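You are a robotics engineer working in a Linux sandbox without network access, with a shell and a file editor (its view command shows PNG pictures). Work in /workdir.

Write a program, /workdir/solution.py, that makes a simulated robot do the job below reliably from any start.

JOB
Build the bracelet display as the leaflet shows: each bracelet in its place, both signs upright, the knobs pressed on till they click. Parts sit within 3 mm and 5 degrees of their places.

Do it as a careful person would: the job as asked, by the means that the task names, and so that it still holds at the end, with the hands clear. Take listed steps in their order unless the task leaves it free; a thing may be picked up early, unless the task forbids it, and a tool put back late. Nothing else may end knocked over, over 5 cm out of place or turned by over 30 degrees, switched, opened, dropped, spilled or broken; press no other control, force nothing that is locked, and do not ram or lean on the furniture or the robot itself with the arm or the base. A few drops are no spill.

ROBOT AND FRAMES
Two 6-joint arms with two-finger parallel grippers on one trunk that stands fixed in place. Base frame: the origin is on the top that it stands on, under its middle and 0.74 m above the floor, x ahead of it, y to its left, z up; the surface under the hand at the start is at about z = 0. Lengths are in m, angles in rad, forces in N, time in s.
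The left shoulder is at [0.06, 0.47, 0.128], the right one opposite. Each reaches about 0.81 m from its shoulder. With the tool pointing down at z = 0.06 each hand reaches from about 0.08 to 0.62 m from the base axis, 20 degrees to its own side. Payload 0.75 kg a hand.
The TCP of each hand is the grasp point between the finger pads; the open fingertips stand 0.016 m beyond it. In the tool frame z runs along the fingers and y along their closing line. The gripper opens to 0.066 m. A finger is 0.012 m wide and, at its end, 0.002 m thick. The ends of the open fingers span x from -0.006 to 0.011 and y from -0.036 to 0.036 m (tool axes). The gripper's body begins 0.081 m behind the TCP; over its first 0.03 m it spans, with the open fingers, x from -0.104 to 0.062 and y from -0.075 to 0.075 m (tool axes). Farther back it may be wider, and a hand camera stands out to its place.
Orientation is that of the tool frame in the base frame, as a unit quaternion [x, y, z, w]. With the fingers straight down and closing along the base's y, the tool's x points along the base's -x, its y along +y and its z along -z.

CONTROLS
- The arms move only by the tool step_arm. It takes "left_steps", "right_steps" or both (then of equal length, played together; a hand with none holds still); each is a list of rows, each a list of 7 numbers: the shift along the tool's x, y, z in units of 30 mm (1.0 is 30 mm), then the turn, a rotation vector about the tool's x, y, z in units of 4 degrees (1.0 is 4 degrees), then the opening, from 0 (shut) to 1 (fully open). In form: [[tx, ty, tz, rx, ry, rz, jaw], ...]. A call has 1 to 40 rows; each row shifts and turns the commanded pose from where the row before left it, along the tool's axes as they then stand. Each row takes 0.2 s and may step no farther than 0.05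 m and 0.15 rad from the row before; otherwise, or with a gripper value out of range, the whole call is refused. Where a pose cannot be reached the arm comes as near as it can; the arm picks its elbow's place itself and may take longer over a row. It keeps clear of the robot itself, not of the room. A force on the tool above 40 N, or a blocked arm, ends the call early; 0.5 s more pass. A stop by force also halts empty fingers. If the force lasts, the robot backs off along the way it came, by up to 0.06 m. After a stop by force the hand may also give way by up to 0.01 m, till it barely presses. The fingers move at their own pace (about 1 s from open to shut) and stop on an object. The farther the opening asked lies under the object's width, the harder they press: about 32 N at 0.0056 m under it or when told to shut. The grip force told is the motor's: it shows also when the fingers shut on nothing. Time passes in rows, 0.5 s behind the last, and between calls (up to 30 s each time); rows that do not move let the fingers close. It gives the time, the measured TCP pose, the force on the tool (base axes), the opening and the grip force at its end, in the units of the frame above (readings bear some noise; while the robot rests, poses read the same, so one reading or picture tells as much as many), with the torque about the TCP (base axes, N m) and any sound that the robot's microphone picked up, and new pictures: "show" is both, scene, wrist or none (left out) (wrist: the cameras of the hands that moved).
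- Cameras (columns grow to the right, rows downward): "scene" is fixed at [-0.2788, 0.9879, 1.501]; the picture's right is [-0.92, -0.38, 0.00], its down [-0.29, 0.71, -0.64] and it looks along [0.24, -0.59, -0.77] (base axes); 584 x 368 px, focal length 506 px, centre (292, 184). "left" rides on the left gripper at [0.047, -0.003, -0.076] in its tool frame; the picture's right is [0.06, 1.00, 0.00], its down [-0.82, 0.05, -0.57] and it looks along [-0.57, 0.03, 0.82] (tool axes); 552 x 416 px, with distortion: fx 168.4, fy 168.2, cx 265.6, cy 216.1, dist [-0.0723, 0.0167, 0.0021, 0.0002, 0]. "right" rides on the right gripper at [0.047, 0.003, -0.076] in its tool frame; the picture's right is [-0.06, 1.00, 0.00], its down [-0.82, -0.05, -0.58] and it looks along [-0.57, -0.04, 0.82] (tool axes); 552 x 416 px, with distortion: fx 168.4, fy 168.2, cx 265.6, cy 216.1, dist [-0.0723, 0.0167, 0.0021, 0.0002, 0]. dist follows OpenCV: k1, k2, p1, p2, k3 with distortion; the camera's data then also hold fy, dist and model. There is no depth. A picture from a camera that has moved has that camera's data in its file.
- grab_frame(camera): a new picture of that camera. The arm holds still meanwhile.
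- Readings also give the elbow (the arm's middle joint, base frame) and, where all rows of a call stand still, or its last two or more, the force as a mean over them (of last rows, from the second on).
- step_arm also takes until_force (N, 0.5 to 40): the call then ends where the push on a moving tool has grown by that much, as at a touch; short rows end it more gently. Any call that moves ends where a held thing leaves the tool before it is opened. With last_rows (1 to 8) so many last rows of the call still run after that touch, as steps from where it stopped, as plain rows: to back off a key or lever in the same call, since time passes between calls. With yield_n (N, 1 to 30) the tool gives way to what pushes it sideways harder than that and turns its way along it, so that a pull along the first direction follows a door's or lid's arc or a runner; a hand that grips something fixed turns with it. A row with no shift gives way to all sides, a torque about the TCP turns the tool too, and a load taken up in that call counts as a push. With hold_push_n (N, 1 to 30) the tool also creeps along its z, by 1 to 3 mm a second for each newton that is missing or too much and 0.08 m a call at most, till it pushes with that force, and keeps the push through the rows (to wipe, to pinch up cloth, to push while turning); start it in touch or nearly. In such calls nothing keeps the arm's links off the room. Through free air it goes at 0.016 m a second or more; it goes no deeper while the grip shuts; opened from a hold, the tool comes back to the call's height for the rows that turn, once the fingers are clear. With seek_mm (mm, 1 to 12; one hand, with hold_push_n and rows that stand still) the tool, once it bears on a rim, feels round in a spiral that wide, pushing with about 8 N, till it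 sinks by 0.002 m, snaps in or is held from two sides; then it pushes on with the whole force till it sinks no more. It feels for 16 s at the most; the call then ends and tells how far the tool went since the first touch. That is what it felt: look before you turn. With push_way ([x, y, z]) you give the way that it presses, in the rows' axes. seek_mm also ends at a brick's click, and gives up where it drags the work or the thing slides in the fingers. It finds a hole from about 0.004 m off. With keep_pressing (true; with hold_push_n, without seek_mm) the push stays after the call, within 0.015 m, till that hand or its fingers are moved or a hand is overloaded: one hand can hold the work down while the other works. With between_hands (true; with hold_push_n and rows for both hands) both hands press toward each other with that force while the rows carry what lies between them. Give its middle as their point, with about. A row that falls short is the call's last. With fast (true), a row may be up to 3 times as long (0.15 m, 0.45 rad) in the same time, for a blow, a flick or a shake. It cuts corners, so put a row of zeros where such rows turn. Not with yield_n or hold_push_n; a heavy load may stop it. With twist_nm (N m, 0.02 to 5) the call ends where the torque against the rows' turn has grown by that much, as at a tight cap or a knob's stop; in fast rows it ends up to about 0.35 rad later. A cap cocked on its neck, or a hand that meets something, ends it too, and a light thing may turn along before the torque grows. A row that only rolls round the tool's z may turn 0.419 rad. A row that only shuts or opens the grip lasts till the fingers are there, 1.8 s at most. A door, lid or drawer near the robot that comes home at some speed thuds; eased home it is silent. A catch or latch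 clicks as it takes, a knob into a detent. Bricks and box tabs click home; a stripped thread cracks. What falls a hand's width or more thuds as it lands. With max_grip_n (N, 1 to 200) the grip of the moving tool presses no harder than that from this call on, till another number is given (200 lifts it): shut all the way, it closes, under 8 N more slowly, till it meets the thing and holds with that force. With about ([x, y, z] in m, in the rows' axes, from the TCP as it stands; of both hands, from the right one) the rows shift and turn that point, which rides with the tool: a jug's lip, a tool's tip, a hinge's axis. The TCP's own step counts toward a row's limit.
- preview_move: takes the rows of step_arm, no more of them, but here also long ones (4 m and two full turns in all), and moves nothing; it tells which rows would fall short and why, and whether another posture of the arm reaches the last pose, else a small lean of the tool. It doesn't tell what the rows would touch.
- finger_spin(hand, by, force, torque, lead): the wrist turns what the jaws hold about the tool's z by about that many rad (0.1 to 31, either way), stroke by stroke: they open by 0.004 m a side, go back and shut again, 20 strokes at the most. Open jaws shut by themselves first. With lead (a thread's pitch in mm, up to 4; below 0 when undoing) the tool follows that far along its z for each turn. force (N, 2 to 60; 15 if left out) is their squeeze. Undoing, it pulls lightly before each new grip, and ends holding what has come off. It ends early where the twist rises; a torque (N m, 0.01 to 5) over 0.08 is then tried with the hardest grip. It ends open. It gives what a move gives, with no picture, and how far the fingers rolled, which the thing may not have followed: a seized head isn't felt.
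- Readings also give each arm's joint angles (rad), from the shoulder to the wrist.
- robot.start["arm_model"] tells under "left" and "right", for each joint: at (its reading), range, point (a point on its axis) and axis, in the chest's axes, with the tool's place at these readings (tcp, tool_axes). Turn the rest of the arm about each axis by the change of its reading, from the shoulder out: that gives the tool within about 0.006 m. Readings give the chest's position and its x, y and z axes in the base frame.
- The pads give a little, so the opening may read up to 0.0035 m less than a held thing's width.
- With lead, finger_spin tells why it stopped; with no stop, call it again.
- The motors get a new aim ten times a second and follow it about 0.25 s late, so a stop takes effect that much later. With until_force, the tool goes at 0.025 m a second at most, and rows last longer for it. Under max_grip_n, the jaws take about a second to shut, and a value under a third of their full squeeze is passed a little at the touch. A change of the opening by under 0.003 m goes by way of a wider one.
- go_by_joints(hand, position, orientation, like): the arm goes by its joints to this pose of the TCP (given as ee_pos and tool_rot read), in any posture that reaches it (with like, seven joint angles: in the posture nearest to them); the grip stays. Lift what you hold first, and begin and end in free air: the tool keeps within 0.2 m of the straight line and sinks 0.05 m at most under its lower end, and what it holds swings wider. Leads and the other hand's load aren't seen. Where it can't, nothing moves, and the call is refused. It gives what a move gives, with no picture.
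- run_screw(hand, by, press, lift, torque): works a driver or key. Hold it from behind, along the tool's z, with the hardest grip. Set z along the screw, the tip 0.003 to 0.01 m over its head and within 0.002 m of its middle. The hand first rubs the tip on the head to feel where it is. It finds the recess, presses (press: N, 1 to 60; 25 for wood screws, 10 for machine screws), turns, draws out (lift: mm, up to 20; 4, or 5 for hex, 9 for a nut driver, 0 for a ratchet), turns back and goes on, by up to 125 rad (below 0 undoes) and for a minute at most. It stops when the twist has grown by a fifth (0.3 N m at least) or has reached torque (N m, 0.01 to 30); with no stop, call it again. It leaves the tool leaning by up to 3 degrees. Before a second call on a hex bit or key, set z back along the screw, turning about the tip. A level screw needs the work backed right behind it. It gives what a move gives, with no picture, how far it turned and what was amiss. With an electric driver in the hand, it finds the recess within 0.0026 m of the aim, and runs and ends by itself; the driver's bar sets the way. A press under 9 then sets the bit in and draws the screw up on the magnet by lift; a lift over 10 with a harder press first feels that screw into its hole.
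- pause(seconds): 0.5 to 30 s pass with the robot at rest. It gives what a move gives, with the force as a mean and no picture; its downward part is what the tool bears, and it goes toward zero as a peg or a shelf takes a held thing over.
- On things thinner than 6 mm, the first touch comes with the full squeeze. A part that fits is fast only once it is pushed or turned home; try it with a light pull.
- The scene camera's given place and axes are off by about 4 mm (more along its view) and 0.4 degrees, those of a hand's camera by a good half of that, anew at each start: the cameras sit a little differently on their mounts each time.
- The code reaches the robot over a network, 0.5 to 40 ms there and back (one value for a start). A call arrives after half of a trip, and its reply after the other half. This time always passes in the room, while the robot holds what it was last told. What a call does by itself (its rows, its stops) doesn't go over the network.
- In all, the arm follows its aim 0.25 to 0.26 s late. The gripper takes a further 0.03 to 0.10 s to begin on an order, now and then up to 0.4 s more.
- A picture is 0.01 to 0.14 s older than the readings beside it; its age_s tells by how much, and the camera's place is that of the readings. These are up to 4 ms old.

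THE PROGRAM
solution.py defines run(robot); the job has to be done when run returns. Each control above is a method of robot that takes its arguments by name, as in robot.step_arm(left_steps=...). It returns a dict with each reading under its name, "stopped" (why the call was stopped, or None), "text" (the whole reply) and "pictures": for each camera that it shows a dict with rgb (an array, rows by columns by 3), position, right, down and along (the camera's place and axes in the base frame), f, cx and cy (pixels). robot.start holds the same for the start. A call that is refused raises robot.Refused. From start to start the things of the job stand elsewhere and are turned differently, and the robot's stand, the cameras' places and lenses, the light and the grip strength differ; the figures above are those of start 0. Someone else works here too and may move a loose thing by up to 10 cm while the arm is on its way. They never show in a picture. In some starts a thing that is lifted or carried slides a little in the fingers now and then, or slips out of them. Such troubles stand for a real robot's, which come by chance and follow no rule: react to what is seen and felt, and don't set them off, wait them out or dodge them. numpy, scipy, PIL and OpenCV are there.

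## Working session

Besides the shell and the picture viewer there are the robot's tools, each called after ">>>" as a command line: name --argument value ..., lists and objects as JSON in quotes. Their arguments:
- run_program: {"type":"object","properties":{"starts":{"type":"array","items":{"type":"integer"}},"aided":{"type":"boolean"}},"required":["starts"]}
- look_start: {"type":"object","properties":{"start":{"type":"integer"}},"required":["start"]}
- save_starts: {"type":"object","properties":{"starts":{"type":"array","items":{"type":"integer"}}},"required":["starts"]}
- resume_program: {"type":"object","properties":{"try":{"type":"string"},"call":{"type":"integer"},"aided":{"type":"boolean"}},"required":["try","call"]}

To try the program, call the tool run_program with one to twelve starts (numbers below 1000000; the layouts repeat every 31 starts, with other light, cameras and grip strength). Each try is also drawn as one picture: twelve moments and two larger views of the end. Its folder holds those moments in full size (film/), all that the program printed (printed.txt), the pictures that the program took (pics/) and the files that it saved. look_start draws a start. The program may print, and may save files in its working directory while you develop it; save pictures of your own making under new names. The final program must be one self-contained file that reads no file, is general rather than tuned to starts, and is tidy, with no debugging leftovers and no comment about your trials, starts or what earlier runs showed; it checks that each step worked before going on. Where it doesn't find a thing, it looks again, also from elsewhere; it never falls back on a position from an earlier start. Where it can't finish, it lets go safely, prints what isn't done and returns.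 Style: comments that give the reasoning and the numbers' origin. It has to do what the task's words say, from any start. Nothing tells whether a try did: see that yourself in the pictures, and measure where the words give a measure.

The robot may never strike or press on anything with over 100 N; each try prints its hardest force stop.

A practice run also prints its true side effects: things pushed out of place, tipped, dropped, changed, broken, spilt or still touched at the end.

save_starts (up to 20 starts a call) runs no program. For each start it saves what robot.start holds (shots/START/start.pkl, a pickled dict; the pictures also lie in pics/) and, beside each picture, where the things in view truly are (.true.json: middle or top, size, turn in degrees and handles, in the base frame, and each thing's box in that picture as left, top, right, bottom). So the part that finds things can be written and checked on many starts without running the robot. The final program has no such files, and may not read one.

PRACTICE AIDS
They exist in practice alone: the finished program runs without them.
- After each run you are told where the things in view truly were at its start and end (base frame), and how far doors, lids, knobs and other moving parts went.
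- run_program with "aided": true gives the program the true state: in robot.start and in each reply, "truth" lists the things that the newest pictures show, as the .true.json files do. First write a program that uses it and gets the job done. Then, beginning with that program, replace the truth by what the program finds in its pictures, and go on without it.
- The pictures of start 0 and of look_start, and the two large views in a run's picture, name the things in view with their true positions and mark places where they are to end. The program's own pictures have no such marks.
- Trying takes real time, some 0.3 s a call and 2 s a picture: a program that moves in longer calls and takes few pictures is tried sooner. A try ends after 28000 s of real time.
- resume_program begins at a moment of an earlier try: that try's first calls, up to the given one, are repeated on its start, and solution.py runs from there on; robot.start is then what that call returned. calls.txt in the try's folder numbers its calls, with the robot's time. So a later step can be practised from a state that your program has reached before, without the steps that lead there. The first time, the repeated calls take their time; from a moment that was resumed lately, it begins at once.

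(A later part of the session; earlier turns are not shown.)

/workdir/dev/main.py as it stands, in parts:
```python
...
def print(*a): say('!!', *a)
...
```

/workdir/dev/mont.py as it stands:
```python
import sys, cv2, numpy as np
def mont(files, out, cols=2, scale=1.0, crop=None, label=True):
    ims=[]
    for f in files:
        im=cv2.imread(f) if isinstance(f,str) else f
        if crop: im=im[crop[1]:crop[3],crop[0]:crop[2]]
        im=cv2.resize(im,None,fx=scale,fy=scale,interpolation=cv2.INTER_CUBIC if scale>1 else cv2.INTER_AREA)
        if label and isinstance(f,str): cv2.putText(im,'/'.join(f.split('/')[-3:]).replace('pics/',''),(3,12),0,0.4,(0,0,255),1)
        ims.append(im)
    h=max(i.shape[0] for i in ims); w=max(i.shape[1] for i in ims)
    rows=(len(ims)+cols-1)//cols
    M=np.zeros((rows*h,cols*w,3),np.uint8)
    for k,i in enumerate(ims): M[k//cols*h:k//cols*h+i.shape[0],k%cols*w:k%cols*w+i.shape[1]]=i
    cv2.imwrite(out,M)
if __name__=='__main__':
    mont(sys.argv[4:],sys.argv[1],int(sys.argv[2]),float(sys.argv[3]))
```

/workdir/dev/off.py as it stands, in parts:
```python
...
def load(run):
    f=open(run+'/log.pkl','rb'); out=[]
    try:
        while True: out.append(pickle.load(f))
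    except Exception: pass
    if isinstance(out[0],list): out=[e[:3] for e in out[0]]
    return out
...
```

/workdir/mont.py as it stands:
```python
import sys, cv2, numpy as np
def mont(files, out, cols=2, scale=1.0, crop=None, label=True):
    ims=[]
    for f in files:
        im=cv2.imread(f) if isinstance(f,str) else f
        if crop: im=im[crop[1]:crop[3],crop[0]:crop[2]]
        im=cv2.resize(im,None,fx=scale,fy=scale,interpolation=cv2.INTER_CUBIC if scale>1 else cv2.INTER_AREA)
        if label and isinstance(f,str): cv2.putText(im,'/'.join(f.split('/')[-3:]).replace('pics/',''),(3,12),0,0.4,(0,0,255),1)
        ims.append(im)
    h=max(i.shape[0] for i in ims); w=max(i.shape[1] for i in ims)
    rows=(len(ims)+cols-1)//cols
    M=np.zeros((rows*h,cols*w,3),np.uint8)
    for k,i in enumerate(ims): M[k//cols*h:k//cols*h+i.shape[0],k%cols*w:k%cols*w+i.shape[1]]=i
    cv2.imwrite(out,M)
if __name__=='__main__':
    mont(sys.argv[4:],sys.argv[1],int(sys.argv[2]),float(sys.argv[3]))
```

```bash
cd /workdir && cat src/30_arm.py; cat mk.sh
```

```text
# ------------------------------------------------------------------ an arm

class Interrupted(Exception):
    """A step can't go on as it was planned."""


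class Arm:
    """Kinematics and motion. Joint angles are as the motors read them; poses are the true ones."""

    JOINTS = [0, 1, 3, 4, 5, 6]      # the third of the seven listed joints does not move
    COUNT = 0.0015                   # rad: one step of an encoder
    GIVE = np.array([4, 3.5, 3.5, 14, 14, 14]) / 1000      # rad per N m, from how far the joints sag under the arm's weight

    def __init__(self, robot, side):
        self.robot, self.side = robot, side
        start = robot.start
        model = start["arm_model"][side]
        points = np.array(model["point"])
        self.shoulder = points[1] + start["chest position"]
        upper = points[3] - points[1]
        self.upper, self.fore = np.linalg.norm(upper), np.linalg.norm(points[5] - points[3])
        self.hand = np.linalg.norm(model["tcp"] - points[5])
        self.sign = np.where([1, 0, 0, 1, 0, 1], np.sign(model["axis"][0][2]), 1.0)      # the left arm is mirrored
        waist = self.sign[0] * model["at"][0]
        self.crook = np.arctan2(upper[:2] @ [np.cos(waist), np.sin(waist)], upper[2]) - model["at"][1]
        self.limits = np.array(model["range"])[self.JOINTS]
        self.offsets = np.zeros(6)      # true angles less read ones; calibration finds them
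        self.heard = []
        self.take(start)
        # The task's figures for the camera's mount; calibration refines it.
        self.given_mount = shift(47 * MM, 2.9 * MM * self.sign[0], -75.4 * MM)
        self.given_mount[:3, :3] = Rotation.from_matrix(np.array(
            [[-0.06, -0.817, -0.5736], [0.9982, -0.049, -0.0348], [0, -0.5746, 0.8184]])
            * np.outer([1, self.sign[0], 1], [self.sign[0], 1, 1])).as_matrix()
        self.mount = self.given_mount
        self.aim = self.command = self.joints
        self.command_known = False
        self.way = np.ones(6)           # which way each joint was last driven; 0: it is to stay where it is
        self.learnt = np.zeros((2, 6))  # what the lag has beyond the usual, for each way
        self.jaw, self.parked = 1.0, False
        self.part = self.held = None    # what is in the fingers, and its pose in the tool's axes

    def take(self, reply):
        self.reply = reply
        joints = np.array(reply[self.side + "_joint angles"])[self.JOINTS]
        # The tool's pose is told more finely than the angles (0.1 mm against 1.5 mrad), so it is used to refine them.
        pose = shift(*reply[self.side + "_ee_pos"])
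        pose[:3, :3] = Rotation.from_quat(reply[self.side + "_tool_rot"]).as_matrix()
        gaps = difference(self.forward(joints + 1e-6 * np.eye(7, 6, -1)), pose) / np.repeat([0.1 * MM, 0.7e-3], 3)
        slopes = (gaps[1:] - gaps[0]) / 1e-6
        self.joints = joints - np.linalg.solve(slopes @ slopes.T + np.eye(6) / 1.5e-3 ** 2, slopes @ gaps[0])
        self.opening = reply[self.side + "_grip_width"]
        self.heard += [reply["heard"]] if "heard" in reply else []

    def forward(self, angles):
        q = np.moveaxis(angles * self.sign, -1, 0)
        return (shift(*self.shoulder) @ turn(2, q[0]) @ turn(1, q[1] + self.crook) @ shift(z=self.upper)
                @ turn(1, q[2] - self.crook) @ shift(z=self.fore)
                @ turn(2, q[3]) @ turn(1, q[4]) @ turn(2, q[5]) @ shift(z=self.hand))

    def tool(self, joints=None):
        return self.forward((self.joints if joints is None else joints) + self.offsets)

    def balls(self, joints, opening, load=None):
        """Balls round the hand with its load (given in tool axes), and round the forearm and the upper arm."""
        finger = FINGER_BALLS + [0, opening / 2, 0, 0]
        tool = self.tool(joints)
        hand = moved(tool, np.vstack([finger, finger * [1, -1, 1, 1], PALM_BALLS] + ([] if load is None else [load])))
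        upper_arm = shift(*self.shoulder) @ turn(2, self.sign[0] * joints[..., 0]) @ turn(1, joints[..., 1] + self.crook)
        elbow, wrist = apply(upper_arm, self.upper * UP), apply(tool, -self.hand * UP)
        links = [np.insert(a + share * (b - a), 3, 0.04, -1)      # in the pictures the links are under 8 cm thick
                 for a, b in ((wrist, elbow), (elbow, self.shoulder)) for share in (0.2, 0.4, 0.6, 0.8, 1)]
        return hand, np.stack(links[:5], -2), np.stack(links[5:], -2)

    def solve(self, pose):
        """Joints (elbow up) for the pose(s), and the room left to the nearest limit in rad; below 0: out of reach."""
        wrist = pose[..., :3, 3] - self.hand * pose[..., :3, 2] - self.shoulder
        waist, radius = np.arctan2(wrist[..., 1], wrist[..., 0]), np.hypot(wrist[..., 0], wrist[..., 1])
        cosine = ((wrist ** 2).sum(-1) - self.upper ** 2 - self.fore ** 2) / (2 * self.upper * self.fore)
        bend = np.arccos(np.clip(cosine, -1, 1))
        rise = np.arctan2(radius, wrist[..., 2]) - np.arctan2(self.fore * np.sin(bend), self.upper + self.fore * np.cos(bend))
        rest = turn(1, -rise - bend) @ turn(2, -waist) @ pose
        joints = self.sign * np.stack([waist, rise - self.crook, bend + self.crook, np.arctan2(rest[..., 1, 2], rest[..., 0, 2]),
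                                       np.arccos(np.clip(rest[..., 2, 2], -1, 1)), np.arctan2(rest[..., 2, 1], -rest[..., 2, 0])], -1)
        joints = joints - self.offsets
        room = np.minimum(joints - self.limits[:, 0], self.limits[:, 1] - joints).min(-1) - 0.06      # 0.06: the largest lag
        # A nearly straight elbow or wrist turns small moves into wide swings.
        room = np.minimum(room, np.minimum((np.where(cosine < 1, bend, 1 - cosine) - 0.4) / 3, joints[..., 4] - 0.3))
        return joints, np.minimum(room, 1.9 - np.abs(joints[..., 3]))

    def raised(self, joints, height, inwards=0.0):
        """The posture with the tool that much higher; drawn in towards the shoulder as far as is asked, or needed."""
        tool = self.tool(joints)
        for back in np.arange(inwards, 0.2, 0.02):
            found, room = self.solve(shift(*(height * UP - back * unit(tool[:3, 3] - self.shoulder) * [1, 1, 0])) @ tool)
            if room > -0.05 and np.abs(found - joints).max() < 1.5:
                return found
        return joints

    def lag(self, joints, way):
        """How far a command has to lead the joints that are driven this way: sag and friction, as measured in free air."""
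        radius = self.upper * np.sin(joints[1] + self.crook) + self.fore * np.sin(joints[1] + joints[2])
        sag = np.array([0, -49 * radius, -5, 0, 0, 0])
        friction = np.array([3, 11 + 17 * radius, 9, 3, 3, 3.5])
        return (sag + way * friction) / 1000 + (self.learnt * [1 + way, 1 - way]).sum(0) / 2

    def rows_to(self, command):
        """The rows that take the commanded pose to these joint angles."""
        for count in itertools.count(int(np.abs(command - self.command).sum() / 0.3) + 1):
            poses = self.forward(np.linspace(self.command, command, count + 1))
            steps = inverse(poses[:-1]) @ poses[1:]
            shifts, turns = steps[:, :3, 3], Rotation.from_matrix(steps[:, :3, :3]).as_rotvec()
            if np.linalg.norm(shifts, axis=1).max() < 0.045 and np.linalg.norm(turns, axis=1).max() < 0.14:      # a row's limits
                break
        rows = np.c_[shifts / 0.03, turns / (4 * DEG), np.full(count, self.jaw)].tolist()
        self.command = command
        return rows

    def send(self, rows, **options):
        for first in range(0, len(rows), 40):
            try:
                self.take(self.robot.step_arm(**{self.side + "_steps": rows[first:first + 40]}, **options))
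                trouble = self.reply["stopped"] or ("short" in self.reply["text"] and "a pose was not reached")
            except self.robot.Refused as refusal:
                trouble = str(refusal)
            if trouble:
                self.lose_command()
                raise Interrupted(trouble)

    def lose_command(self):
        """The robot has moved the commanded pose by itself: guess it, until anchor() sets it anew."""
        self.command = self.joints + (self.lag(self.joints, self.way) + self.lag(self.joints, -self.way)) / 2
        self.command_known = False

    def anchor(self):
        """Rows are relative; go_by_joints is absolute, so it makes the commanded pose known. Free air only."""
        if not self.command_known:
            pose = self.forward(self.command)
            with contextlib.suppress(self.robot.Refused):      # then the guess has to do until the next time
                self.take(self.robot.go_by_joints(hand=self.side, position=pose[:3, 3].tolist(),
                                                  orientation=Rotation.from_matrix(pose[:3, :3]).as_quat().tolist(),
                                                  like=np.insert(self.command, 2, 0).tolist()))
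                self.command_known = not self.reply["stopped"]

    def follow(self, path, still=0, **options):
        """Drive through these joint angles, each joint led by its lag."""
        rows, last, self.aim = [], self.joints, path[-1]
        for joints in path:
            moving = np.abs(joints - last) > self.COUNT
            self.way = np.where(moving, np.sign(joints - last), self.way)
            last = np.where(moving, joints, last)
            rows += self.rows_to(joints + self.lag(joints, self.way))
        self.send(rows + [[0.0] * 6 + [self.jaw]] * still, **options)

    def line(self, pose, step=0.02, start=None):
        """Joints along the straight line to the pose."""
        start = self.tool() if start is None else start
        way = difference(pose, start)
        count = int(max(np.linalg.norm(way[:3]) / step, np.linalg.norm(way[3:]) / 0.12)) + 1
        joints, room = self.solve(np.array([nudged(start, way * k / count) for k in range(1, count + 1)]))
        if room.min() < -0.05 or np.abs(np.diff(joints, axis=0)).max(initial=0) > 1:
            raise Interrupted("a pose is out of reach")
        return joints

    def rise(self, height):
        """Straight up, as far as the arm reaches."""
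        for step in np.diff(np.linspace(0, height, int(height / 0.04) + 2)):
            self.follow(np.linspace(self.joints, self.raised(self.joints, step), 4)[1:])

    def settle(self, pose, point=TIP):
        """Come to rest with this point of the tool within 0.5 mm of its place, and 1.5 mm of its height; gives the error left.

        What is left in free air is lag that wasn't allowed for, and is learnt; not so if the tool stays too high: that is a touch.
        """
        before, held_up = self.learnt.copy(), 0
        for _ in range(12):
            self.learnt = np.clip(self.learnt + 0.5 * np.array([self.way > 0, self.way < 0]) * (self.aim - self.joints), -0.015, 0.015)
            error = apply(self.tool(), point) - apply(pose, point)
            held_up = held_up + 1 if error[2] > 1.5 * MM else 0
            off = np.hypot(*error[:2]) if abs(error[2]) < 1.5 * MM else np.inf
            if held_up == 5:
                self.learnt = before
            if held_up == 5 or off < 0.5 * MM:
                break
            aim = self.solve(pose)[0]
            if off < 3 * MM:      # the large joints stick, and then jump by 2 mm: they are relieved, and the wrist does the rest
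                levers = (apply(self.tool(self.joints + 1e-6 * np.eye(6)[3:5]), point) - apply(self.tool(), point))[:, :2] / 1e-6
                aim[:5] = self.joints[:5] - np.r_[0, 0, 0, np.linalg.solve(levers.T, error[:2])]
                self.way = self.way * (np.abs(aim - self.joints) > self.COUNT)
            self.follow([aim])
        return error

    def press(self, pose, force):
        """Press straight down from this pose. A command that just lay lower would push outwards too, as the joints give unequally."""
        joints = self.solve(pose)[0]
        levers = (self.tool(joints) - self.tool(joints + 1e-6 * np.eye(6)))[:, 2, 3] / 1e-6
        self.way = np.where(np.abs(levers) > 0.02, np.sign(levers), self.way)
        self.send(self.rows_to(joints + self.lag(joints, self.way) + self.GIVE * levers * force))

    def grip(self, opening):
        """A row that only moves the fingers lasts till they are there."""
        self.jaw = float(np.clip(opening / FULL_OPENING, 0, 1))
        self.send([[0.0] * 6 + [self.jaw]])

    def look(self):
        return View(self.robot.grab_frame(camera=self.side)["pictures"][self.side], self)
#!/bin/bash
# mk.sh [STOP [rundir checkpoint]] : dev build
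cd /workdir
echo "STOP = ${1:-99}" > dev/conf.py
if [ -n "$2" ]; then c=$(grep "^CHECKPOINT $3 " $2/out.txt | head -1 | cut -d' ' -f4); echo "RESUME = ('/workdir/$2', $3, $c)" >> dev/conf.py; echo call $c; fi
[ -n "$SKIP" ] && echo "SKIP = $SKIP" >> dev/conf.py
[ -n "$DROP" ] && echo "DROP = $DROP" >> dev/conf.py
[ -n "$PER" ] && echo "import os as _os; globals().update(($PER).get(int(_os.getcwd().split('start')[-1]), {}))" >> dev/conf.py
python3 build.py dev/logtail.py dev/main.py dev/conf.py dev/guard.py && python3 -c "import ast;ast.parse(open('solution.py').read())"
```

```bash
cd /workdir && sed -n '700,830p' runs/047_start251/calls.txt | awk '{printf "%s:%s:%s  ", $1,$2,substr($4,1,4)} NR%10==0{print ""}'; echo; python3 - <<'E'
import json,glob,os
for f in sorted(glob.glob('runs/047_start251/pics/*_right.json')+glob.glob('runs/047_start251/pics/*_left.json'), key=lambda f:int(os.path.basename(f).split('_')[0])):
    n=int(os.path.basename(f).split('_')[0])
    if 700<n<880:
        d=json.load(open(f)); print(n, os.path.basename(f)[-10:-5], d['position'], d['along'])
E
cat dev/main.py | head -150
```

```text
700:770.1:step  701:771.7:step  702:772.4:step  703:773.5:step  704:774.7:step  705:775.8:step  706:776.7:step  707:777.5:go_b  708:779.2:step  709:779.2:grab  
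710:780.6:step  711:780.6:grab  712:781.8:step  713:782.5:step  714:783.2:step  715:784.0:step  716:784.7:step  717:784.7:grab  718:786.1:step  719:786.8:step  
720:787.9:step  721:788.0:grab  722:789.7:step  723:789.7:grab  724:793.1:step  725:793.1:grab  726:793.9:step  727:794.6:step  728:795.4:step  729:796.1:step  
730:796.8:step  731:797.5:step  732:798.9:step  733:800.4:step  734:801.5:step  735:802.4:go_b  736:808.9:step  737:808.9:grab  738:813.3:step  739:813.3:grab  
740:814.3:step  741:815.0:step  742:815.7:step  743:816.5:step  744:817.3:step  745:817.3:grab  746:818.8:step  747:819.5:step  748:820.6:step  749:821.8:step  
750:822.9:step  751:823.8:step  752:824.7:go_b  753:826.0:step  754:826.0:grab  755:828.0:step  756:828.0:grab  757:829.0:step  758:829.9:step  759:830.7:step  
760:831.4:step  761:832.1:step  762:833.1:step  763:833.1:grab  764:834.5:step  765:835.2:step  766:836.4:step  767:837.5:step  768:838.4:step  769:839.2:go_b  
770:841.4:step  771:841.4:grab  772:843.8:step  773:843.8:grab  774:844.8:step  775:845.5:step  776:846.3:step  777:847.0:step  778:847.7:step  779:847.8:grab  
780:848.9:step  781:849.6:step  782:850.8:step  783:851.9:step  784:852.8:step  785:853.6:go_b  786:856.0:step  787:856.0:grab  788:858.8:step  789:858.8:grab  
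790:859.8:step  791:860.7:step  792:860.7:grab  793:861.5:step  794:862.6:step  795:863.7:step  796:864.6:step  797:865.5:go_b  798:869.6:step  799:869.6:grab  
800:875.2:step  801:875.2:grab  802:876.2:step  803:877.3:step  804:878.2:step  805:879.1:go_b  806:884.8:step  807:884.8:grab  808:890.4:step  809:890.4:grab  
810:891.4:step  811:892.5:step  812:893.6:step  813:899.2:step  814:899.2:grab  815:901.1:step  816:901.2:grab  817:903.9:step  818:903.9:grab  819:906.1:step  
820:909.4:step  821:909.5:grab  822:911.4:step  823:911.4:grab  824:915.4:step  825:916.1:step  826:917.0:go_b  827:919.3:step  828:919.4:grab  829:921.3:step  
830:921.3:grab  
702 right [0.0944, -0.0094, 0.1486] [0.1324, -0.1076, -0.9854]
704 right [0.3577, -0.1475, 0.2468] [-0.1218, -0.1454, -0.9818]
744 right [0.0928, -0.0085, 0.1308] [0.1342, -0.1022, -0.9857]
760 right [0.0619, -0.065, 0.1767] [0.0979, -0.1432, -0.9849]
762 right [0.0954, -0.0103, 0.1495] [0.097, -0.1399, -0.9854]
768 right [0.095, -0.0106, 0.1287] [0.0847, -0.1639, -0.9828]
773 right [0.097, -0.0103, 0.1068] [0.0745, -0.1547, -0.9851]
775 right [0.097, -0.0119, 0.149] [0.0765, -0.1534, -0.9853]
777 right [0.3565, -0.1502, 0.2442] [-0.126, -0.1445, -0.9814]
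789 right [0.1505, -0.4846, 0.1705] [0.7246, 0.6489, -0.232]
791 right [0.1811, -0.4215, 0.1558] [0.6771, 0.277, -0.6817]
797 right [0.1786, -0.4196, 0.1405] [0.6808, 0.2708, -0.6806]
806 right [0.1444, -0.4348, 0.1883] [0.8386, 0.3472, -0.4198]
808 right [0.2147, -0.4035, 0.1725] [0.3501, 0.1449, -0.9255]
816 right [0.2116, -0.4112, 0.1598] [0.3542, 0.1464, -0.9237]
824 right [0.1403, -0.4404, 0.1872] [0.8375, 0.3496, -0.4201]
826 right [0.2321, -0.4015, 0.1778] [0.1689, 0.0642, -0.9836]
832 right [0.2351, -0.3926, 0.1628] [0.0739, 0.0299, -0.9968]
840 right [0.1338, -0.4342, 0.1882] [0.8375, 0.3439, -0.4245]
842 right [0.2567, -0.383, 0.1754] [-0.1182, -0.0584, -0.9913]
845 right [0.2585, -0.3889, 0.1588] [-0.1135, -0.0512, -0.9922]
852 right [0.2483, -0.0963, 0.2266] [0.9554, 0.0594, -0.2891]
855 right [0.3674, -0.0873, 0.2654] [-0.4251, -0.0171, -0.9049]
861 right [0.1696, -0.1042, 0.1675] [0.9563, 0.0536, -0.2875]
863 right [0.3096, -0.0966, 0.1778] [-0.4215, -0.0092, -0.9068]
868 right [0.2907, -0.3556, 0.3166] [0.5591, -0.0086, -0.8291]
870 right [0.1263, -0.354, 0.3246] [0.3683, -0.0111, -0.9297]
872 right [0.4097, -0.3569, 0.3002] [0.7182, -0.0058, -0.6959]
875 _left [0.2946, 0.0866, 0.3118] [0.609, 0.0808, -0.7891]
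877 _left [0.1312, 0.0895, 0.3169] [0.4497, 0.0715, -0.8904]

# dev harness: logging by wrapping, checkpoints, truth comparison, overlays
RESUME = None
STOP = 99
SKIP = ()
_st = {'k': 0, 'n0': 0}
_print = print
def print(*a): say('!!', *a)
def _v(x): return '[' + ' '.join('%.1f' % v for v in np.ravel(x)) + ']'
def _d(d): return _v(d[:3] * 1e3) + _v(d[3:] / DEG)
def _overlay(what, thing, pose, views):
    k = _st['k'] = _st['k'] + 1; ims = []
    for view in views:
        im = cv2.resize(view.rgb[..., ::-1].copy(), None, fx=2, fy=2, interpolation=cv2.INTER_CUBIC)
        for pieces, _ in thing.faces:
            for p in view.outline(pieces, pose, view.hidden)[1]: cv2.circle(im, tuple(np.rint((p * 2 + .5) * 16).astype(int)), 12, (0, 255, 0), -1, cv2.LINE_AA, 4)
        ims.append(im)
    cv2.imwrite('o%03d_%s_%s.jpg' % (k, what, thing.name.split()[0]), np.hstack(ims), [1, 85])
    job = _st['job']
    _st['rb'].note('dev', what=what, thing=thing.name, pose=pose, k=k, n=len(views), side=view.arm.side, offsets=view.arm.offsets, mount=view.arm.mount,
                   things=[(t.pose, t.mounted) for t in job.world.things], held=view.arm.held)
    return k
def _truth(thing, pose):
    t = _st['rb'].truth; b = [x for x in t if x['name'] == 'display base']
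    if b: _st['b'] = b[0]
    ts = [x for x in t if x['name'] == thing.name]
    if not ts or 'b' not in _st: return ''
    b = _st['b']; M = _st['job'].base.pose @ inverse(flat(b['centre'][0], b['centre'][1], (b['yaw'] + 90) * DEG))
    h = np.vstack(thing.hull()); c = apply(pose, (h.min(0) + h.max(0)) / 2)
    x = min(ts, key=lambda x: np.linalg.norm(apply(M, np.array(x['centre'])) - c))
    yaw = wrap(heading(M) + x['yaw'] * DEG - heading(pose))
    return ' T%s' % _v((apply(M, np.array(x['centre'])) - c) * 1e3) + ('' if isinstance(thing, (Roll, Knob)) else 'y%.0f' % ((yaw if isinstance(thing, Bracelet) else wrap(2 * yaw) / 2) / DEG)) + ('t%d' % x['tilt'] if x['tilt'] else '')
def _wrap(cls, name):
    def deco(f):
        old = getattr(cls, name) if cls else globals()[name]
        new = lambda *a, **k: f(old, *a, **k)
        setattr(cls, name, new) if cls else globals().__setitem__(name, new)
    return deco
def _measure(old, self, views, pose, others, reach, spreads=None):
    p, s = old(self, views, pose, others, reach, spreads)
    if isinstance(self, Underside): self = _st["job"].parts[9]
    if spreads and not isinstance(self, Base) and not _st.get('quiet'):
        what = 'base' if isinstance(self, Base) else 'last' if spreads == [SNUG] else 'look'
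        k = _overlay(what, self, p, views)
        say(' %s#%d %.2f' % (what, k, s), _d(difference(p, pose)) + (_truth(self, p) if what == 'look' else ''))
    return p, s
_wrap(Thing, 'measure')(_measure); _wrap(Bracelet, 'measure')(_measure)
@_wrap(Job, 'see_base')
def _(old, job, views):
    b = job.base.pose; F = globals()['Fit']; fits = []
    globals()['Fit'] = lambda *a, **k: fits.append(F(*a, **k)) or fits[-1]
    try: r = old(job, views)
    finally: globals()['Fit'] = F
    k = _overlay('base', job.base, job.base.pose, views); d = difference(job.base.pose, flat(*b[:2, 3], heading(b)))
    say(' base#%d' % k, '/'.join('%.2f' % f.support for f in fits), _v(d[:3] * 1e3)); return r
def _held(old, self, view, held, others, lifted):
    _st['s'] = None; F = globals()['Fit']; fits = []
    globals()['Fit'] = lambda *a, **k: fits.append(F(*a, **k)) or fits[-1]
    try: p = old(self, view, held, others, lifted)
    finally: globals()['Fit'] = F
    k = _overlay('held', self, view.tool @ p, [view]); s = fits[0].support if fits else _st['s']
    near = np.linalg.norm((view.tool @ p - _st['job'].base.pose)[:2, 3]) < .09
    say(' held#%d' % k, '%.2f' % s if s else '', '' if lifted else 'w%.1f' % (view.opening * 1e3), _d(difference(p, held)) + (_truth(self, view.tool @ p) if near else '')); return p
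for _c in (Part, Bracelet, Knob): _wrap(_c, 'measure_held')(_held)
del _c
@_wrap(Braid, 'follow')
def _(old, *a):
    r = old(*a); _st['s'] = r[1]; return r
@_wrap(Arm, 'settle')
def _(old, *a, **k):
    e = old(*a, **k)
    if np.hypot(*e[:2]) > .7e-3 or abs(e[2]) > 1.5e-3: say(' settle', _v(e * 1e3))
    return e
@_wrap(Job, 'feel_down')
def _(old, job, arm, goal):
    hs = []; f = arm.follow
    def g(path, **k):
        f(path, **k); hs.append(('o' if len(path) > 1 else '') + '%.0f' % (job.height(arm, goal) * 1e3))
    arm.follow = g
    try: return old(job, arm, goal)
    finally: del arm.follow; say(' feel', *hs)
@_wrap(Job, 'release')
def _(old, job, move, goal):
    arm = move.arm; say(' release', _v((arm.tool() @ arm.held - goal)[:3, 3] * 1e3), *arm.heard); arm.heard.clear(); return old(job, move, goal)
@_wrap(None, 'plan')
def _(old, world, part, base):
    m = old(world, part, base)
    say('%s c%d %s g%d y%.0f l%.0f $%.1f %s' % (part.name.split()[0], _st['rb'].n + _st['n0'], m.arm.side[0], (part.grips + [m.grip]).index(m.grip), YAWS[m.index[0]] / DEG, m.grip.leans[m.index[1]], m.cost, '' if m.final else 'relay%s t%.0f' % (_v(m.goal[:2, 3] * 1e3), tilt(m.goal) / DEG))); return m
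@_wrap(Job, 'find')
def _(old, job, thing, *a, **k):
    r = old(job, thing, *a, **k)
    if _st.get('begun') or not r: say('!! find', thing.name, r and _v(thing.pose[:3, 3] * 1e3) + _truth(thing, thing.pose))
    return r
@_wrap(Job, 'begin')
def _(old, job):
    if not RESUME:
        _st['job'] = job; old(job)
        say('begin', [job.calibration.pictures(a) for a in job.arms], len(job.calibration.places))
    else:
        u = _pickle.Unpickler(open('%s/ck%02d.pkl' % RESUME[:2], 'rb')); u.persistent_load = lambda k: globals()[k]
        job.__dict__.update(u.load().__dict__); job.robot = rb = _st['rb']; _st['job'] = job; _st['n0'] = RESUME[2]; job.share_out = lambda: 0
        for a in job.arms: a.robot = rb; a.take(rb.start)
        for p, q in zip(job.parts, parts_in_order()):
            if not p.mounted: p.__dict__.update({k: v for k, v in q.__dict__.items() if k != 'pose'})
    _st['begun'] = True
_plain_mount = Job.mount
@_wrap(Job, 'mount')
def _(old, job, part):
    n = job.parts.index(part)
    if n >= STOP or n in SKIP or part.mounted: return
    checkpoint(job, _st['rb'], n); old(job, part)
DROP = ()
@_wrap(Job, 'deliver')
def _(old, job, move):
    arm, part = move.arm, move.arm.part; n = job.parts.index(part)
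    if n in DROP and not getattr(part, 'dropped', 0):      # fault injection: let go somewhere along the way
        part.dropped = 1; rng = np.random.default_rng(int(abs(job.base.pose[0, 3]) * 1e6) + n); send = arm.send
        def cut(rows, **k):
            del arm.send; i = int(rng.uniform(.1, .9) * len(rows)); jaw = min(1, (arm.opening + 12 * MM) / FULL_OPENING)
            with contextlib.suppress(Interrupted): send(rows[:i] + [r[:6] + [jaw] for r in rows[i:i + 3]])
            arm.lose_command(); arm.grip(0); say('!! DROP', part.name, i, len(rows), _v(arm.tool()[:3, 3] * 1e3)); raise Interrupted('injected drop')
        arm.send = cut
    return old(job, move)
FOOL = {}
@_wrap(Job, 'examine')
def _(old, job, part, move):
    how = part.times_fitted and FOOL.pop(job.parts.index(part), None)
    if how: say('!! FOOL', how)
    if how == 'lose': part.lose(); raise Interrupted('injected loss')
    if how == 'base': job.locate(job.base, shift(-.03, .04) @ job.base.pose); part.pose = job.base.pose @ part.place
    return old(job, part, move)
ERR = {}
@_wrap(Job, 'insert')
def _(old, job, move):
    e = _st.pop('err', 0); g = move.goal; move.goal = g @ shift(e * MM)
    try: return old(job, move)
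    finally: move.goal = g
@_wrap(Sign, 'measure')
def _(old, self, views, pose, *a):
    _st['quiet'] = True
    try: p, s = old(self, views, pose, *a)
    finally: _st['quiet'] = False
    return _measure(lambda *a: (p, s), self, views, pose, *a)
@_wrap(Sign, 'find_lettering')
def _(old, *a):
    r = old(*a); say(' letters %.2f %.0f %.1f' % (r[0], r[1] / DEG, r[2] / MM)); return r
@_wrap(Job, 'mount')
def _(old, job, part):
    old(job, part); n = job.parts.index(part)
    for e in ERR.get(n, []) if part.mounted else []:
```

```bash
cd /workdir && python3 - <<'E'
import cv2, numpy as np
ims=[]
for n in (789,791,797,808,816,826,832,842,845):
    im=cv2.imread(f'runs/047_start251/pics/{n}_right.png'); cv2.putText(im,str(n),(5,25),0,0.8,(0,0,255),2); ims.append(im)
cv2.imwrite('tmp/m.png', np.vstack([np.hstack(ims[i:i+3]) for i in (0,3,6)]))
E
sed -n 1,143p src/10_core.py
```

```text
"""Builds the bracelet display: two rolls, six bracelets, the top bar, two knobs and two signs, in the leaflet's order.

The hands' readings are degrees out, and the parts have only a millimetre or two of play. So:
1. Each arm is calibrated with its own camera, on the display's base. The same pictures show where the parts are.
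2. For each part, arm and grasp are chosen by reach and room. If no arm can do it in one carry, it is set down on the way.
3. Before the grasp the part is measured from close by. In the fingers it is measured again, at last together with the base.
4. After it is let go it is measured against the base, and set right if need be; a knob has to be heard to click.
After any trouble (a part was moved, has slipped or doesn't go in) the step begins again from how things lie then.

Lengths are in metres and angles in radians, except in tables of sizes and where MM or DEG stands beside them.
"""
import contextlib
import itertools

import cv2
import numpy as np
from scipy.optimize import least_squares, linprog
from scipy.spatial import cKDTree
from scipy.spatial.transform import Rotation

cv2.setNumThreads(1)
MM = 0.001
DEG = np.pi / 180
UP = np.array([0.0, 0.0, 1.0])


# ------------------------------------------------------------------ poses (4 x 4 matrices)

def unit(v):
    return v / np.maximum(np.linalg.norm(v, axis=-1, keepdims=True), 1e-12)


def wrap(angle):
    return (angle + np.pi) % (2 * np.pi) - np.pi


def turn(axis, angle):
    """Pose(s) turned about x, y or z (axis 0, 1, 2)."""
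    angle = np.asarray(angle, float)
    pose = np.zeros(angle.shape + (4, 4))
    i, j = (axis + 1) % 3, (axis + 2) % 3
    pose[..., axis, axis] = pose[..., 3, 3] = 1
    pose[..., i, i] = pose[..., j, j] = np.cos(angle)
    pose[..., j, i] = np.sin(angle)
    pose[..., i, j] = -np.sin(angle)
    return pose


def shift(x=0.0, y=0.0, z=0.0):
    pose = np.tile(np.eye(4), np.broadcast(x, y, z).shape + (1, 1))
    pose[..., 0, 3], pose[..., 1, 3], pose[..., 2, 3] = x, y, z
    return pose


def inverse(pose):
    return np.linalg.inv(pose)


def apply(pose, points):
    """Points moved by a pose; of several poses, each moves all the points."""
    place = pose[..., :3, 3]
    return points @ np.swapaxes(pose[..., :3, :3], -1, -2) + (place[..., None, :] if np.ndim(points) > 1 and pose.ndim > 2 else place)


def nudged(pose, step):
    """The pose shifted by step[:3] and turned about its own origin by step[3:], in outer axes."""
    out = shift(*np.moveaxis(pose[..., :3, 3] + step[..., :3], -1, 0))
    out[..., :3, :3] = Rotation.from_rotvec(step[..., 3:]).as_matrix() @ pose[..., :3, :3]
    return out


def difference(a, b):
    """The step with which nudged(b, step) is a."""
    turned = Rotation.from_matrix(a[..., :3, :3] @ np.swapaxes(b[..., :3, :3], -1, -2))
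    return np.concatenate([a[..., :3, 3] - b[..., :3, 3], turned.as_rotvec()], -1)


def heading(pose):
    return np.arctan2(pose[..., 1, 0], pose[..., 0, 0])


def tilt(pose):
    return np.arccos(np.clip(pose[..., 2, 2], -1, 1))


def flat(x, y, yaw=0.0, z=0.0):
    return shift(x, y, z) @ turn(2, yaw)


def hand_pose(position, yaw=0.0, lean=0.0, roll=0.0):
    """Fingers down; with a lean they point ahead, towards the yaw, with the camera behind them."""
    return shift(*position) @ turn(2, yaw) @ turn(1, np.pi - lean) @ turn(0, roll)


# ------------------------------------------------------------------ shapes (lists of convex pieces)

def box(x, y, z):
    return np.array([(a, b, c) for a in x for b in y for c in z]) * MM


def lathe(profile, sides=32):
    """A convex body of revolution from (radius, height) pairs in mm."""
    a = np.arange(sides) * 2 * np.pi / sides
    return np.vstack([np.c_[r * np.cos(a), r * np.sin(a), np.full(sides, z)] for r, z in profile]) * MM


def hoop(profile, count=20):
    """A ring with this convex section, cut into convex segments."""
    rim = lathe(profile, count).reshape(len(profile), count, 3)
    return [np.vstack([rim[:, k - 1], rim[:, k]]) for k in range(count)]


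def rounded_box(x, y, z, radius):
    ball = unit(np.array([(a, b, c) for a in (0, 1, 2) for b in (0, 1, 2) for c in (0, 1, 2)][1:], float))
    signs = box((-1, 1), (-1, 1), (-1, 1)) / MM
    return np.vstack([corner + (ball - 1) * sign * radius * MM for corner, sign in zip(box(x, y, z), signs)])


# One finger in tool axes (mm), y counted outwards from its tip; triangulated from hand-camera pictures.
FINGER = [np.array(p) * MM for p in (
    [(-1, 0, 16), (8.5, 0, 16), (9.3, 3, 14), (-1, 3, 14), (20, 6, -38), (20, 26, -38), (-26, 7, -50), (-26, 27, -50)],
    [(x, y, z) for y in (7, 28) for x, z in ((20, -38), (28, -48), (25, -59), (20, -81), (-19, -81), (-22, -59), (-26, -50))])]
# Straight edges of a finger's outline: two ends (mm), and the way to the background.
FINGER_EDGES = [((-1.9, 0.15, 12.5), (-23.6, 6.3, -46.0), (-1, 0, 0)), ((7.5, 0, 16.2), (0, -0.2, 15.6), (0, 0, 1)),
                ((9.3, 2.9, 13.4), (16.05, 17.6, -20.3), (1, 0, 0)), ((-18.4, 7.75, -60.4), (-18.45, 7.75, -66.4), (-1, 0, 0)),
                ((16.95, 7.5, -55.2), (5.95, 7.5, -55.2), (0, 0, 1))]
# Balls (x, y, z, radius) round a finger; and round the rail, the housing on the far side, the camera and the wrist,
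# which are the task's figures, split up as the pictures show them.
FINGER_BALLS = np.array([(3.7, 1.5, 12, 4), (3, 4, 3, 6.5), (-4, 7, -9, 7.5), (7, 8, -8, 7.5), (-7, 10, -22, 10), (9, 12, -21, 10),
                         (-11, 14, -38, 13), (11, 16, -35, 13), (-14, 17, -54, 16), (17, 17, -51, 16), (0, 17, -70, 21)]) * MM
PALM_BALLS = np.array([(x, y, -98, 20) for x in (-12, 12) for y in (-58, -29, 0, 29, 58)] + [(48, 0, -88, 19), (45, 0, -115, 22)]
                      + [(x, 0, z, 32) for x in (-95, -62) for z in (-110, -130)] + [(0, 0, z, 42) for z in (-130, -165, -200)]) * MM
TIP = np.array([3.7, 0, 16]) * MM      # middle of the fingertips
FULL_OPENING = 66 * MM


def fingers(opening):
    return [(piece + [0, opening / 2, 0]) * [1, side, 1] for side in (-1, 1) for piece in FINGER]


def moved(pose, balls):
    centres = apply(pose, balls[:, :3])
    return np.concatenate([centres, np.broadcast_to(balls[:, 3:], centres.shape[:-1] + (1,))], -1)
```

View /workdir/tmp/m.png

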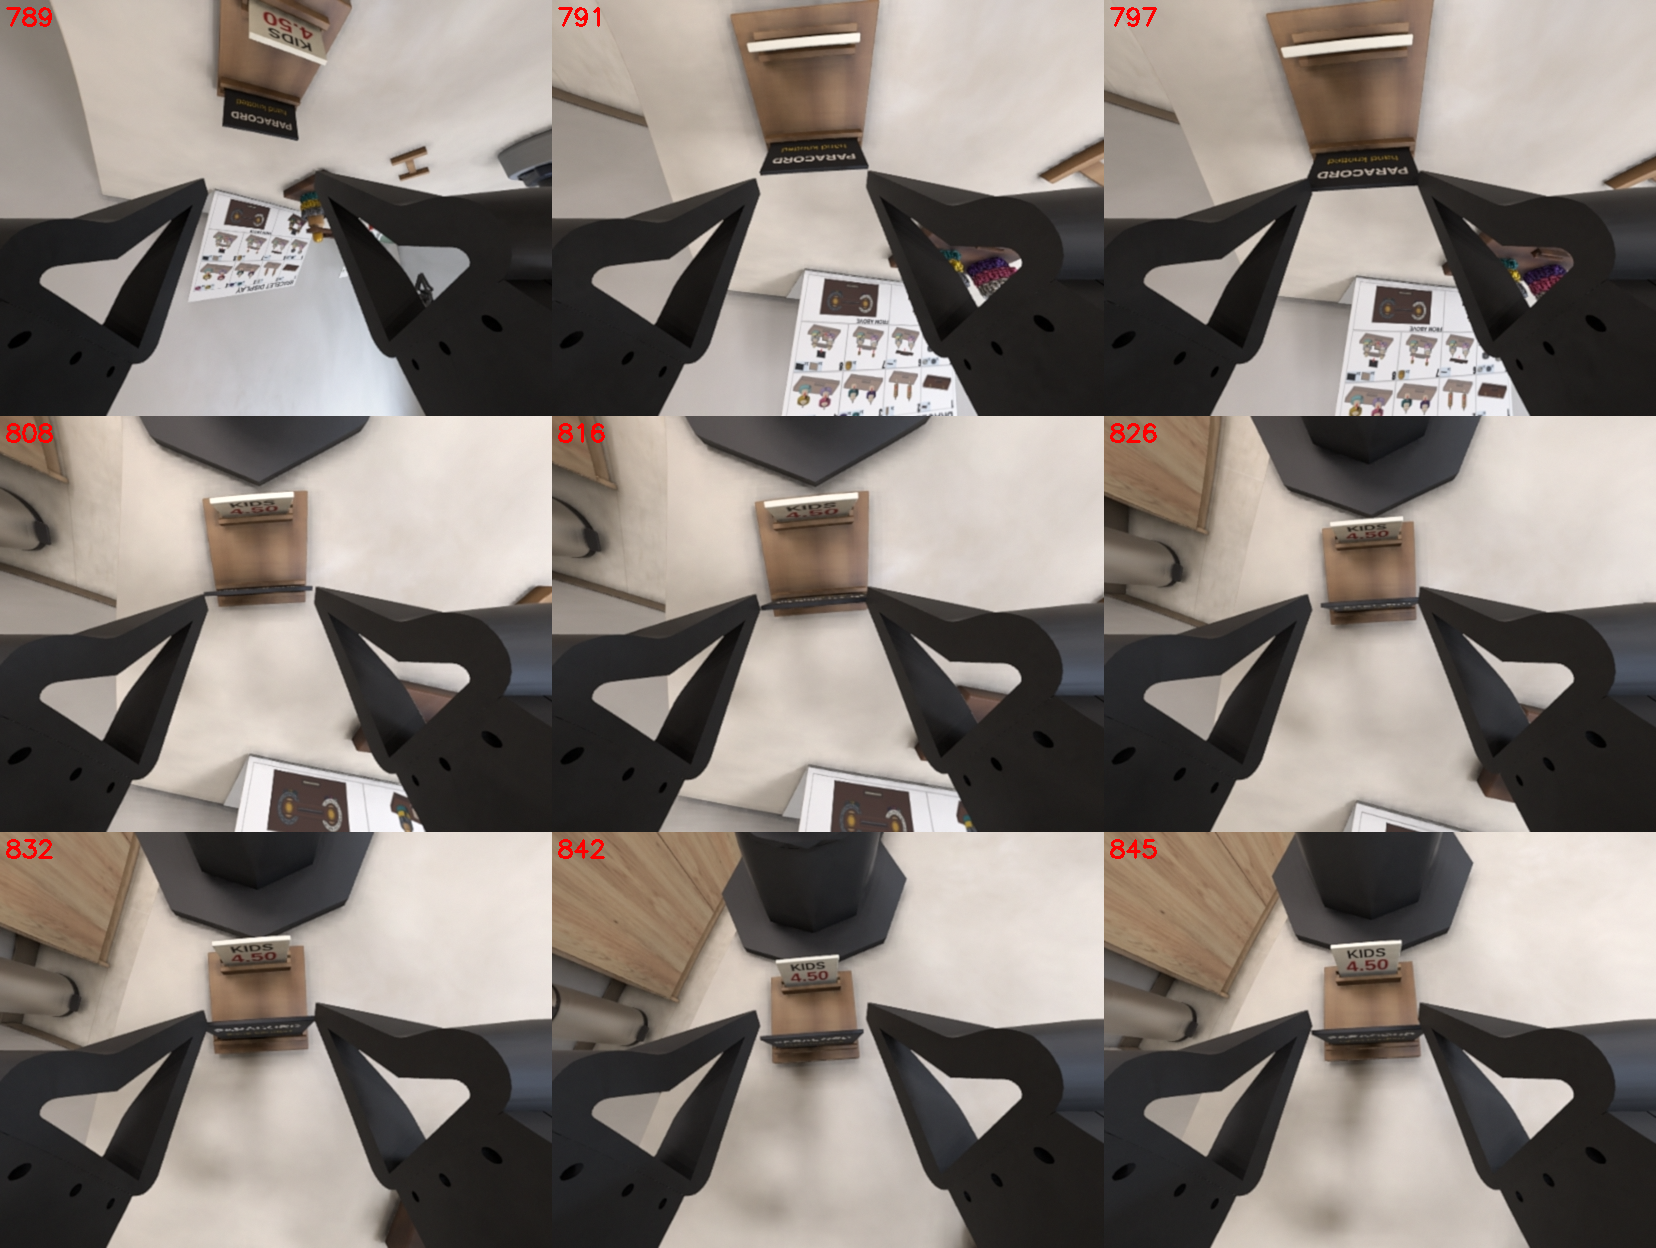

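```bash
cd /workdir && PER='{251: dict(STOP=0), 253: dict(STOP=9, SKIP=(2,3,4,5,6,7)), 258: dict(STOP=9, SKIP=(2,3,4,5,6,7))}' ./mk.sh && cat dev/t124.py && sed -n 1,80p dev/off.py
```

```text
# replay begin() of a logged run with the current src, printing the calibration's steps
from off import *
import prog
class End(BaseException): pass
class R:
    class Refused(Exception): pass
    def __init__(s,run): s.f=open(run+'/log.pkl','rb'); s.n=-1; s.start=s.next('start')
    def next(s,name):
        while True:
            try: e=pickle.load(s.f)
            except EOFError: raise End()
            if e[0]=='note': continue
            if e[0]=='refused': raise s.Refused(e[2])
            if e[0]!=name: print('diverged',e[0],name); raise End()
            s.n+=1; r=e[2]; r['pictures']={c:pic(p) for c,p in r['pictures'].items()}; return r
    def __getattr__(s,n): return lambda **k: s.next(n)
def trace(run,show=True):
    rb=R(run); job=Job(rb); old=job.calibrate; ims=[]; F=prog.Fit
    def cal(arm,view):
        fits=[]; prog.Fit=lambda *a,**k: fits.append(F(*a,**k)) or fits[-1]
        r=old(arm,view); prog.Fit=F; f=max(fits,key=lambda f:f.support)
        if show: print(rb.n,arm.side,r,' '.join('%.2f/%d'%(x.support,x.shown) for x in fits),'pose',f.pose[:3,3]*1e3,'%.0f t%.1f'%(heading(f.pose)/DEG,tilt(f.pose)/DEG),len(job.calibration.places),arm.offsets*1e3)
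        ims.append((arm.side,r,draw(view,[(Base.faces,f.pose)],1))); return r
    job.calibrate=cal
    try: job.begin()
    except (Interrupted,End) as e: print('EXC',e)
    return job,ims
if __name__=='__main__':
    job,ims=trace('/workdir/runs/'+sys.argv[1])
    L=[i for s,r,i in ims if s=='left']; L+=[0*L[0]]*(-len(L)%3)
    cv2.imwrite('/workdir/tmp/a.png',np.vstack([np.hstack(L[i:i+3]) for i in range(0,len(L),3)]))
import sys,pickle,json,glob,time; sys.path.insert(0,'/workdir/dev'); sys.path.insert(0,'/workdir')
from prog import *
from mont import mont
np.set_printoptions(linewidth=200,suppress=True,precision=2)
class Fake:
    def __init__(s,start): s.start=start
def load(run):
    f=open(run+'/log.pkl','rb'); out=[]
    try:
        while True: out.append(pickle.load(f))
    except Exception: pass
    if isinstance(out[0],list): out=[e[:3] for e in out[0]]
    return out
def pic(p):
    return p if p['rgb'].ndim==3 else dict(p,rgb=cv2.imdecode(p['rgb'],1))
def draw(v,items,scale=2,crop=None):
    im=cv2.resize(v.rgb[...,::-1].copy(),None,fx=scale,fy=scale,interpolation=cv2.INTER_CUBIC); allp=[]
    for faces,pose in items:
        for pieces,paint in faces:
            P,px,n=v.outline(pieces,pose,v.hidden); allp.append(px)
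            for p in px: cv2.circle(im,tuple(np.rint(((p+.5)*scale-.5)*16).astype(int)),12,(0,255,0),-1,cv2.LINE_AA,4)
    if crop:
        allp=np.vstack(allp); c=(allp.min(0)+allp.max(0))/2 if len(allp) else np.array([276,150])
        im=cv2.getRectSubPix(im,(int(crop[0]*scale),int(crop[1]*scale)),tuple(map(float,c*scale)))
    return im
def replay(run):
    """views of an e2 run with calibration redone; cached"""
    import os
    log=load(run); rb=Fake(log[0][2]); arms={s:Arm(rb,s) for s in('right','left')}; C=Calibration(list(arms.values())); V=[]; truth={}
    for e in log:
        if e[0]=='note':
            if e[1]=='view': V[-1].tag=e[2]['tag']
            continue
        n,k,r=e; t=r.get('truth',[]) if isinstance(r,dict) else []; t=t['things'] if isinstance(t,dict) else t
        for x in t: truth[(x['name'],round(x['centre'][0],2),round(x['centre'][1],2))]=x
        if 'right_joint angles' in r:
            for A in arms.values(): A.take(r)
        for side,p in r['pictures'].items():
            if side!='scene':
                A=arms[side]; V.append(View(pic(p),A)); V[-1].tag='start'
    truth=list(truth.values()); b=[t for t in truth if t['name']=='display base'][0]
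    if os.path.exists(run+'/cal.pkl'): cal=pickle.load(open(run+'/cal.pkl','rb'))
    else:
        for v in V[:2]: C.see_fingers(v)
        for v in V:
            if v.tag=='base' or (v.tag=='survey' and not any(s[0] is v.arm and s[1] is not None for s in C.evidence)):
                v.update()
                if v.tag=='survey':
                    sc,pose=search([v],WALNUT,Base.stencils,np.arange(0,180,6)*DEG,(.15,-.3),(.55,.15),(),1)[0]
                    f=max([Fit(Base.faces,pose@turn(2,a),[v],[.03]*3+[.1]*3,16) for a in(0,np.pi)],key=lambda f:f.support)
                    if not C.places: C.places.append(np.r_[f.pose[:2,3],heading(f.pose)])
                else: f=Fit(Base.faces,C.base(),[v],[.02]*3+[.06]*3,16)
                if f.support>.6: C.see_base(v,f)
        cal=(C.places,{s:(a.offsets,a.mount) for s,a in arms.items()}); pickle.dump(cal,open(run+'/cal.pkl','wb'))
    for s,a in arms.items(): a.offsets,a.mount=cal[1][s]
    for v in V: v.update()
    return V,truth,flat(*cal[0][-1])
RUNS=['runs/010_start7']+sorted(r for r in glob.glob('runs/011_*') if not r.endswith('12'))
def tpose(t,z=None):
    return flat(t['centre'][0],t['centre'][1],t['yaw']*DEG,t['foot_top_z'][0] if z is None else z)
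def target(v,truth):
    ts=[t for t in truth if t['name']==v.tag]
    return min(ts,key=lambda t:np.linalg.norm(v.project(np.array(t['centre']))-[265,110]))
def crop(v,p,w,h,scale):
    c=v.project(np.array(p)); im=cv2.getRectSubPix(v.rgb[...,::-1].copy(),(w,h),tuple(map(float,c)))
    return cv2.resize(im,None,fx=scale,fy=scale,interpolation=cv2.INTER_CUBIC)
def mine(T,B):
    """truth -> my frame through the base; returns function(t,z)->pose"""
    b=[t for t in T if t['name']=='display base'][0]; M=B@inverse(flat(b['centre'][0],b['centre'][1],(b['yaw']+90)*DEG))
    return lambda t,z=None: M@tpose(t,z)
def rectify(v,pose,u,w,cell):
    """picture on the plane z=0 of pose; columns x in u, rows y in w (mm)"""
    g=grid((u[0]*MM,w[0]*MM),(u[1]*MM,w[1]*MM),cell*MM); px=v.project(apply(pose,g))
    im=sample(v.rgb[...,::-1].copy(),px,cv2.INTER_CUBIC); im[~v.shows(px)]=(255,0,255); return im
def ck(run,n=0):
    import prog
    u=pickle.Unpickler(open('%s/ck%02d.pkl'%(run,n),'rb')); u.persistent_load=lambda k:getattr(prog,{'_c':'Knob'}.get(k,k)); return u.load()
def allviews(run,job):
    """every hand picture of the run, with the job's calibration"""
    V=[]
```

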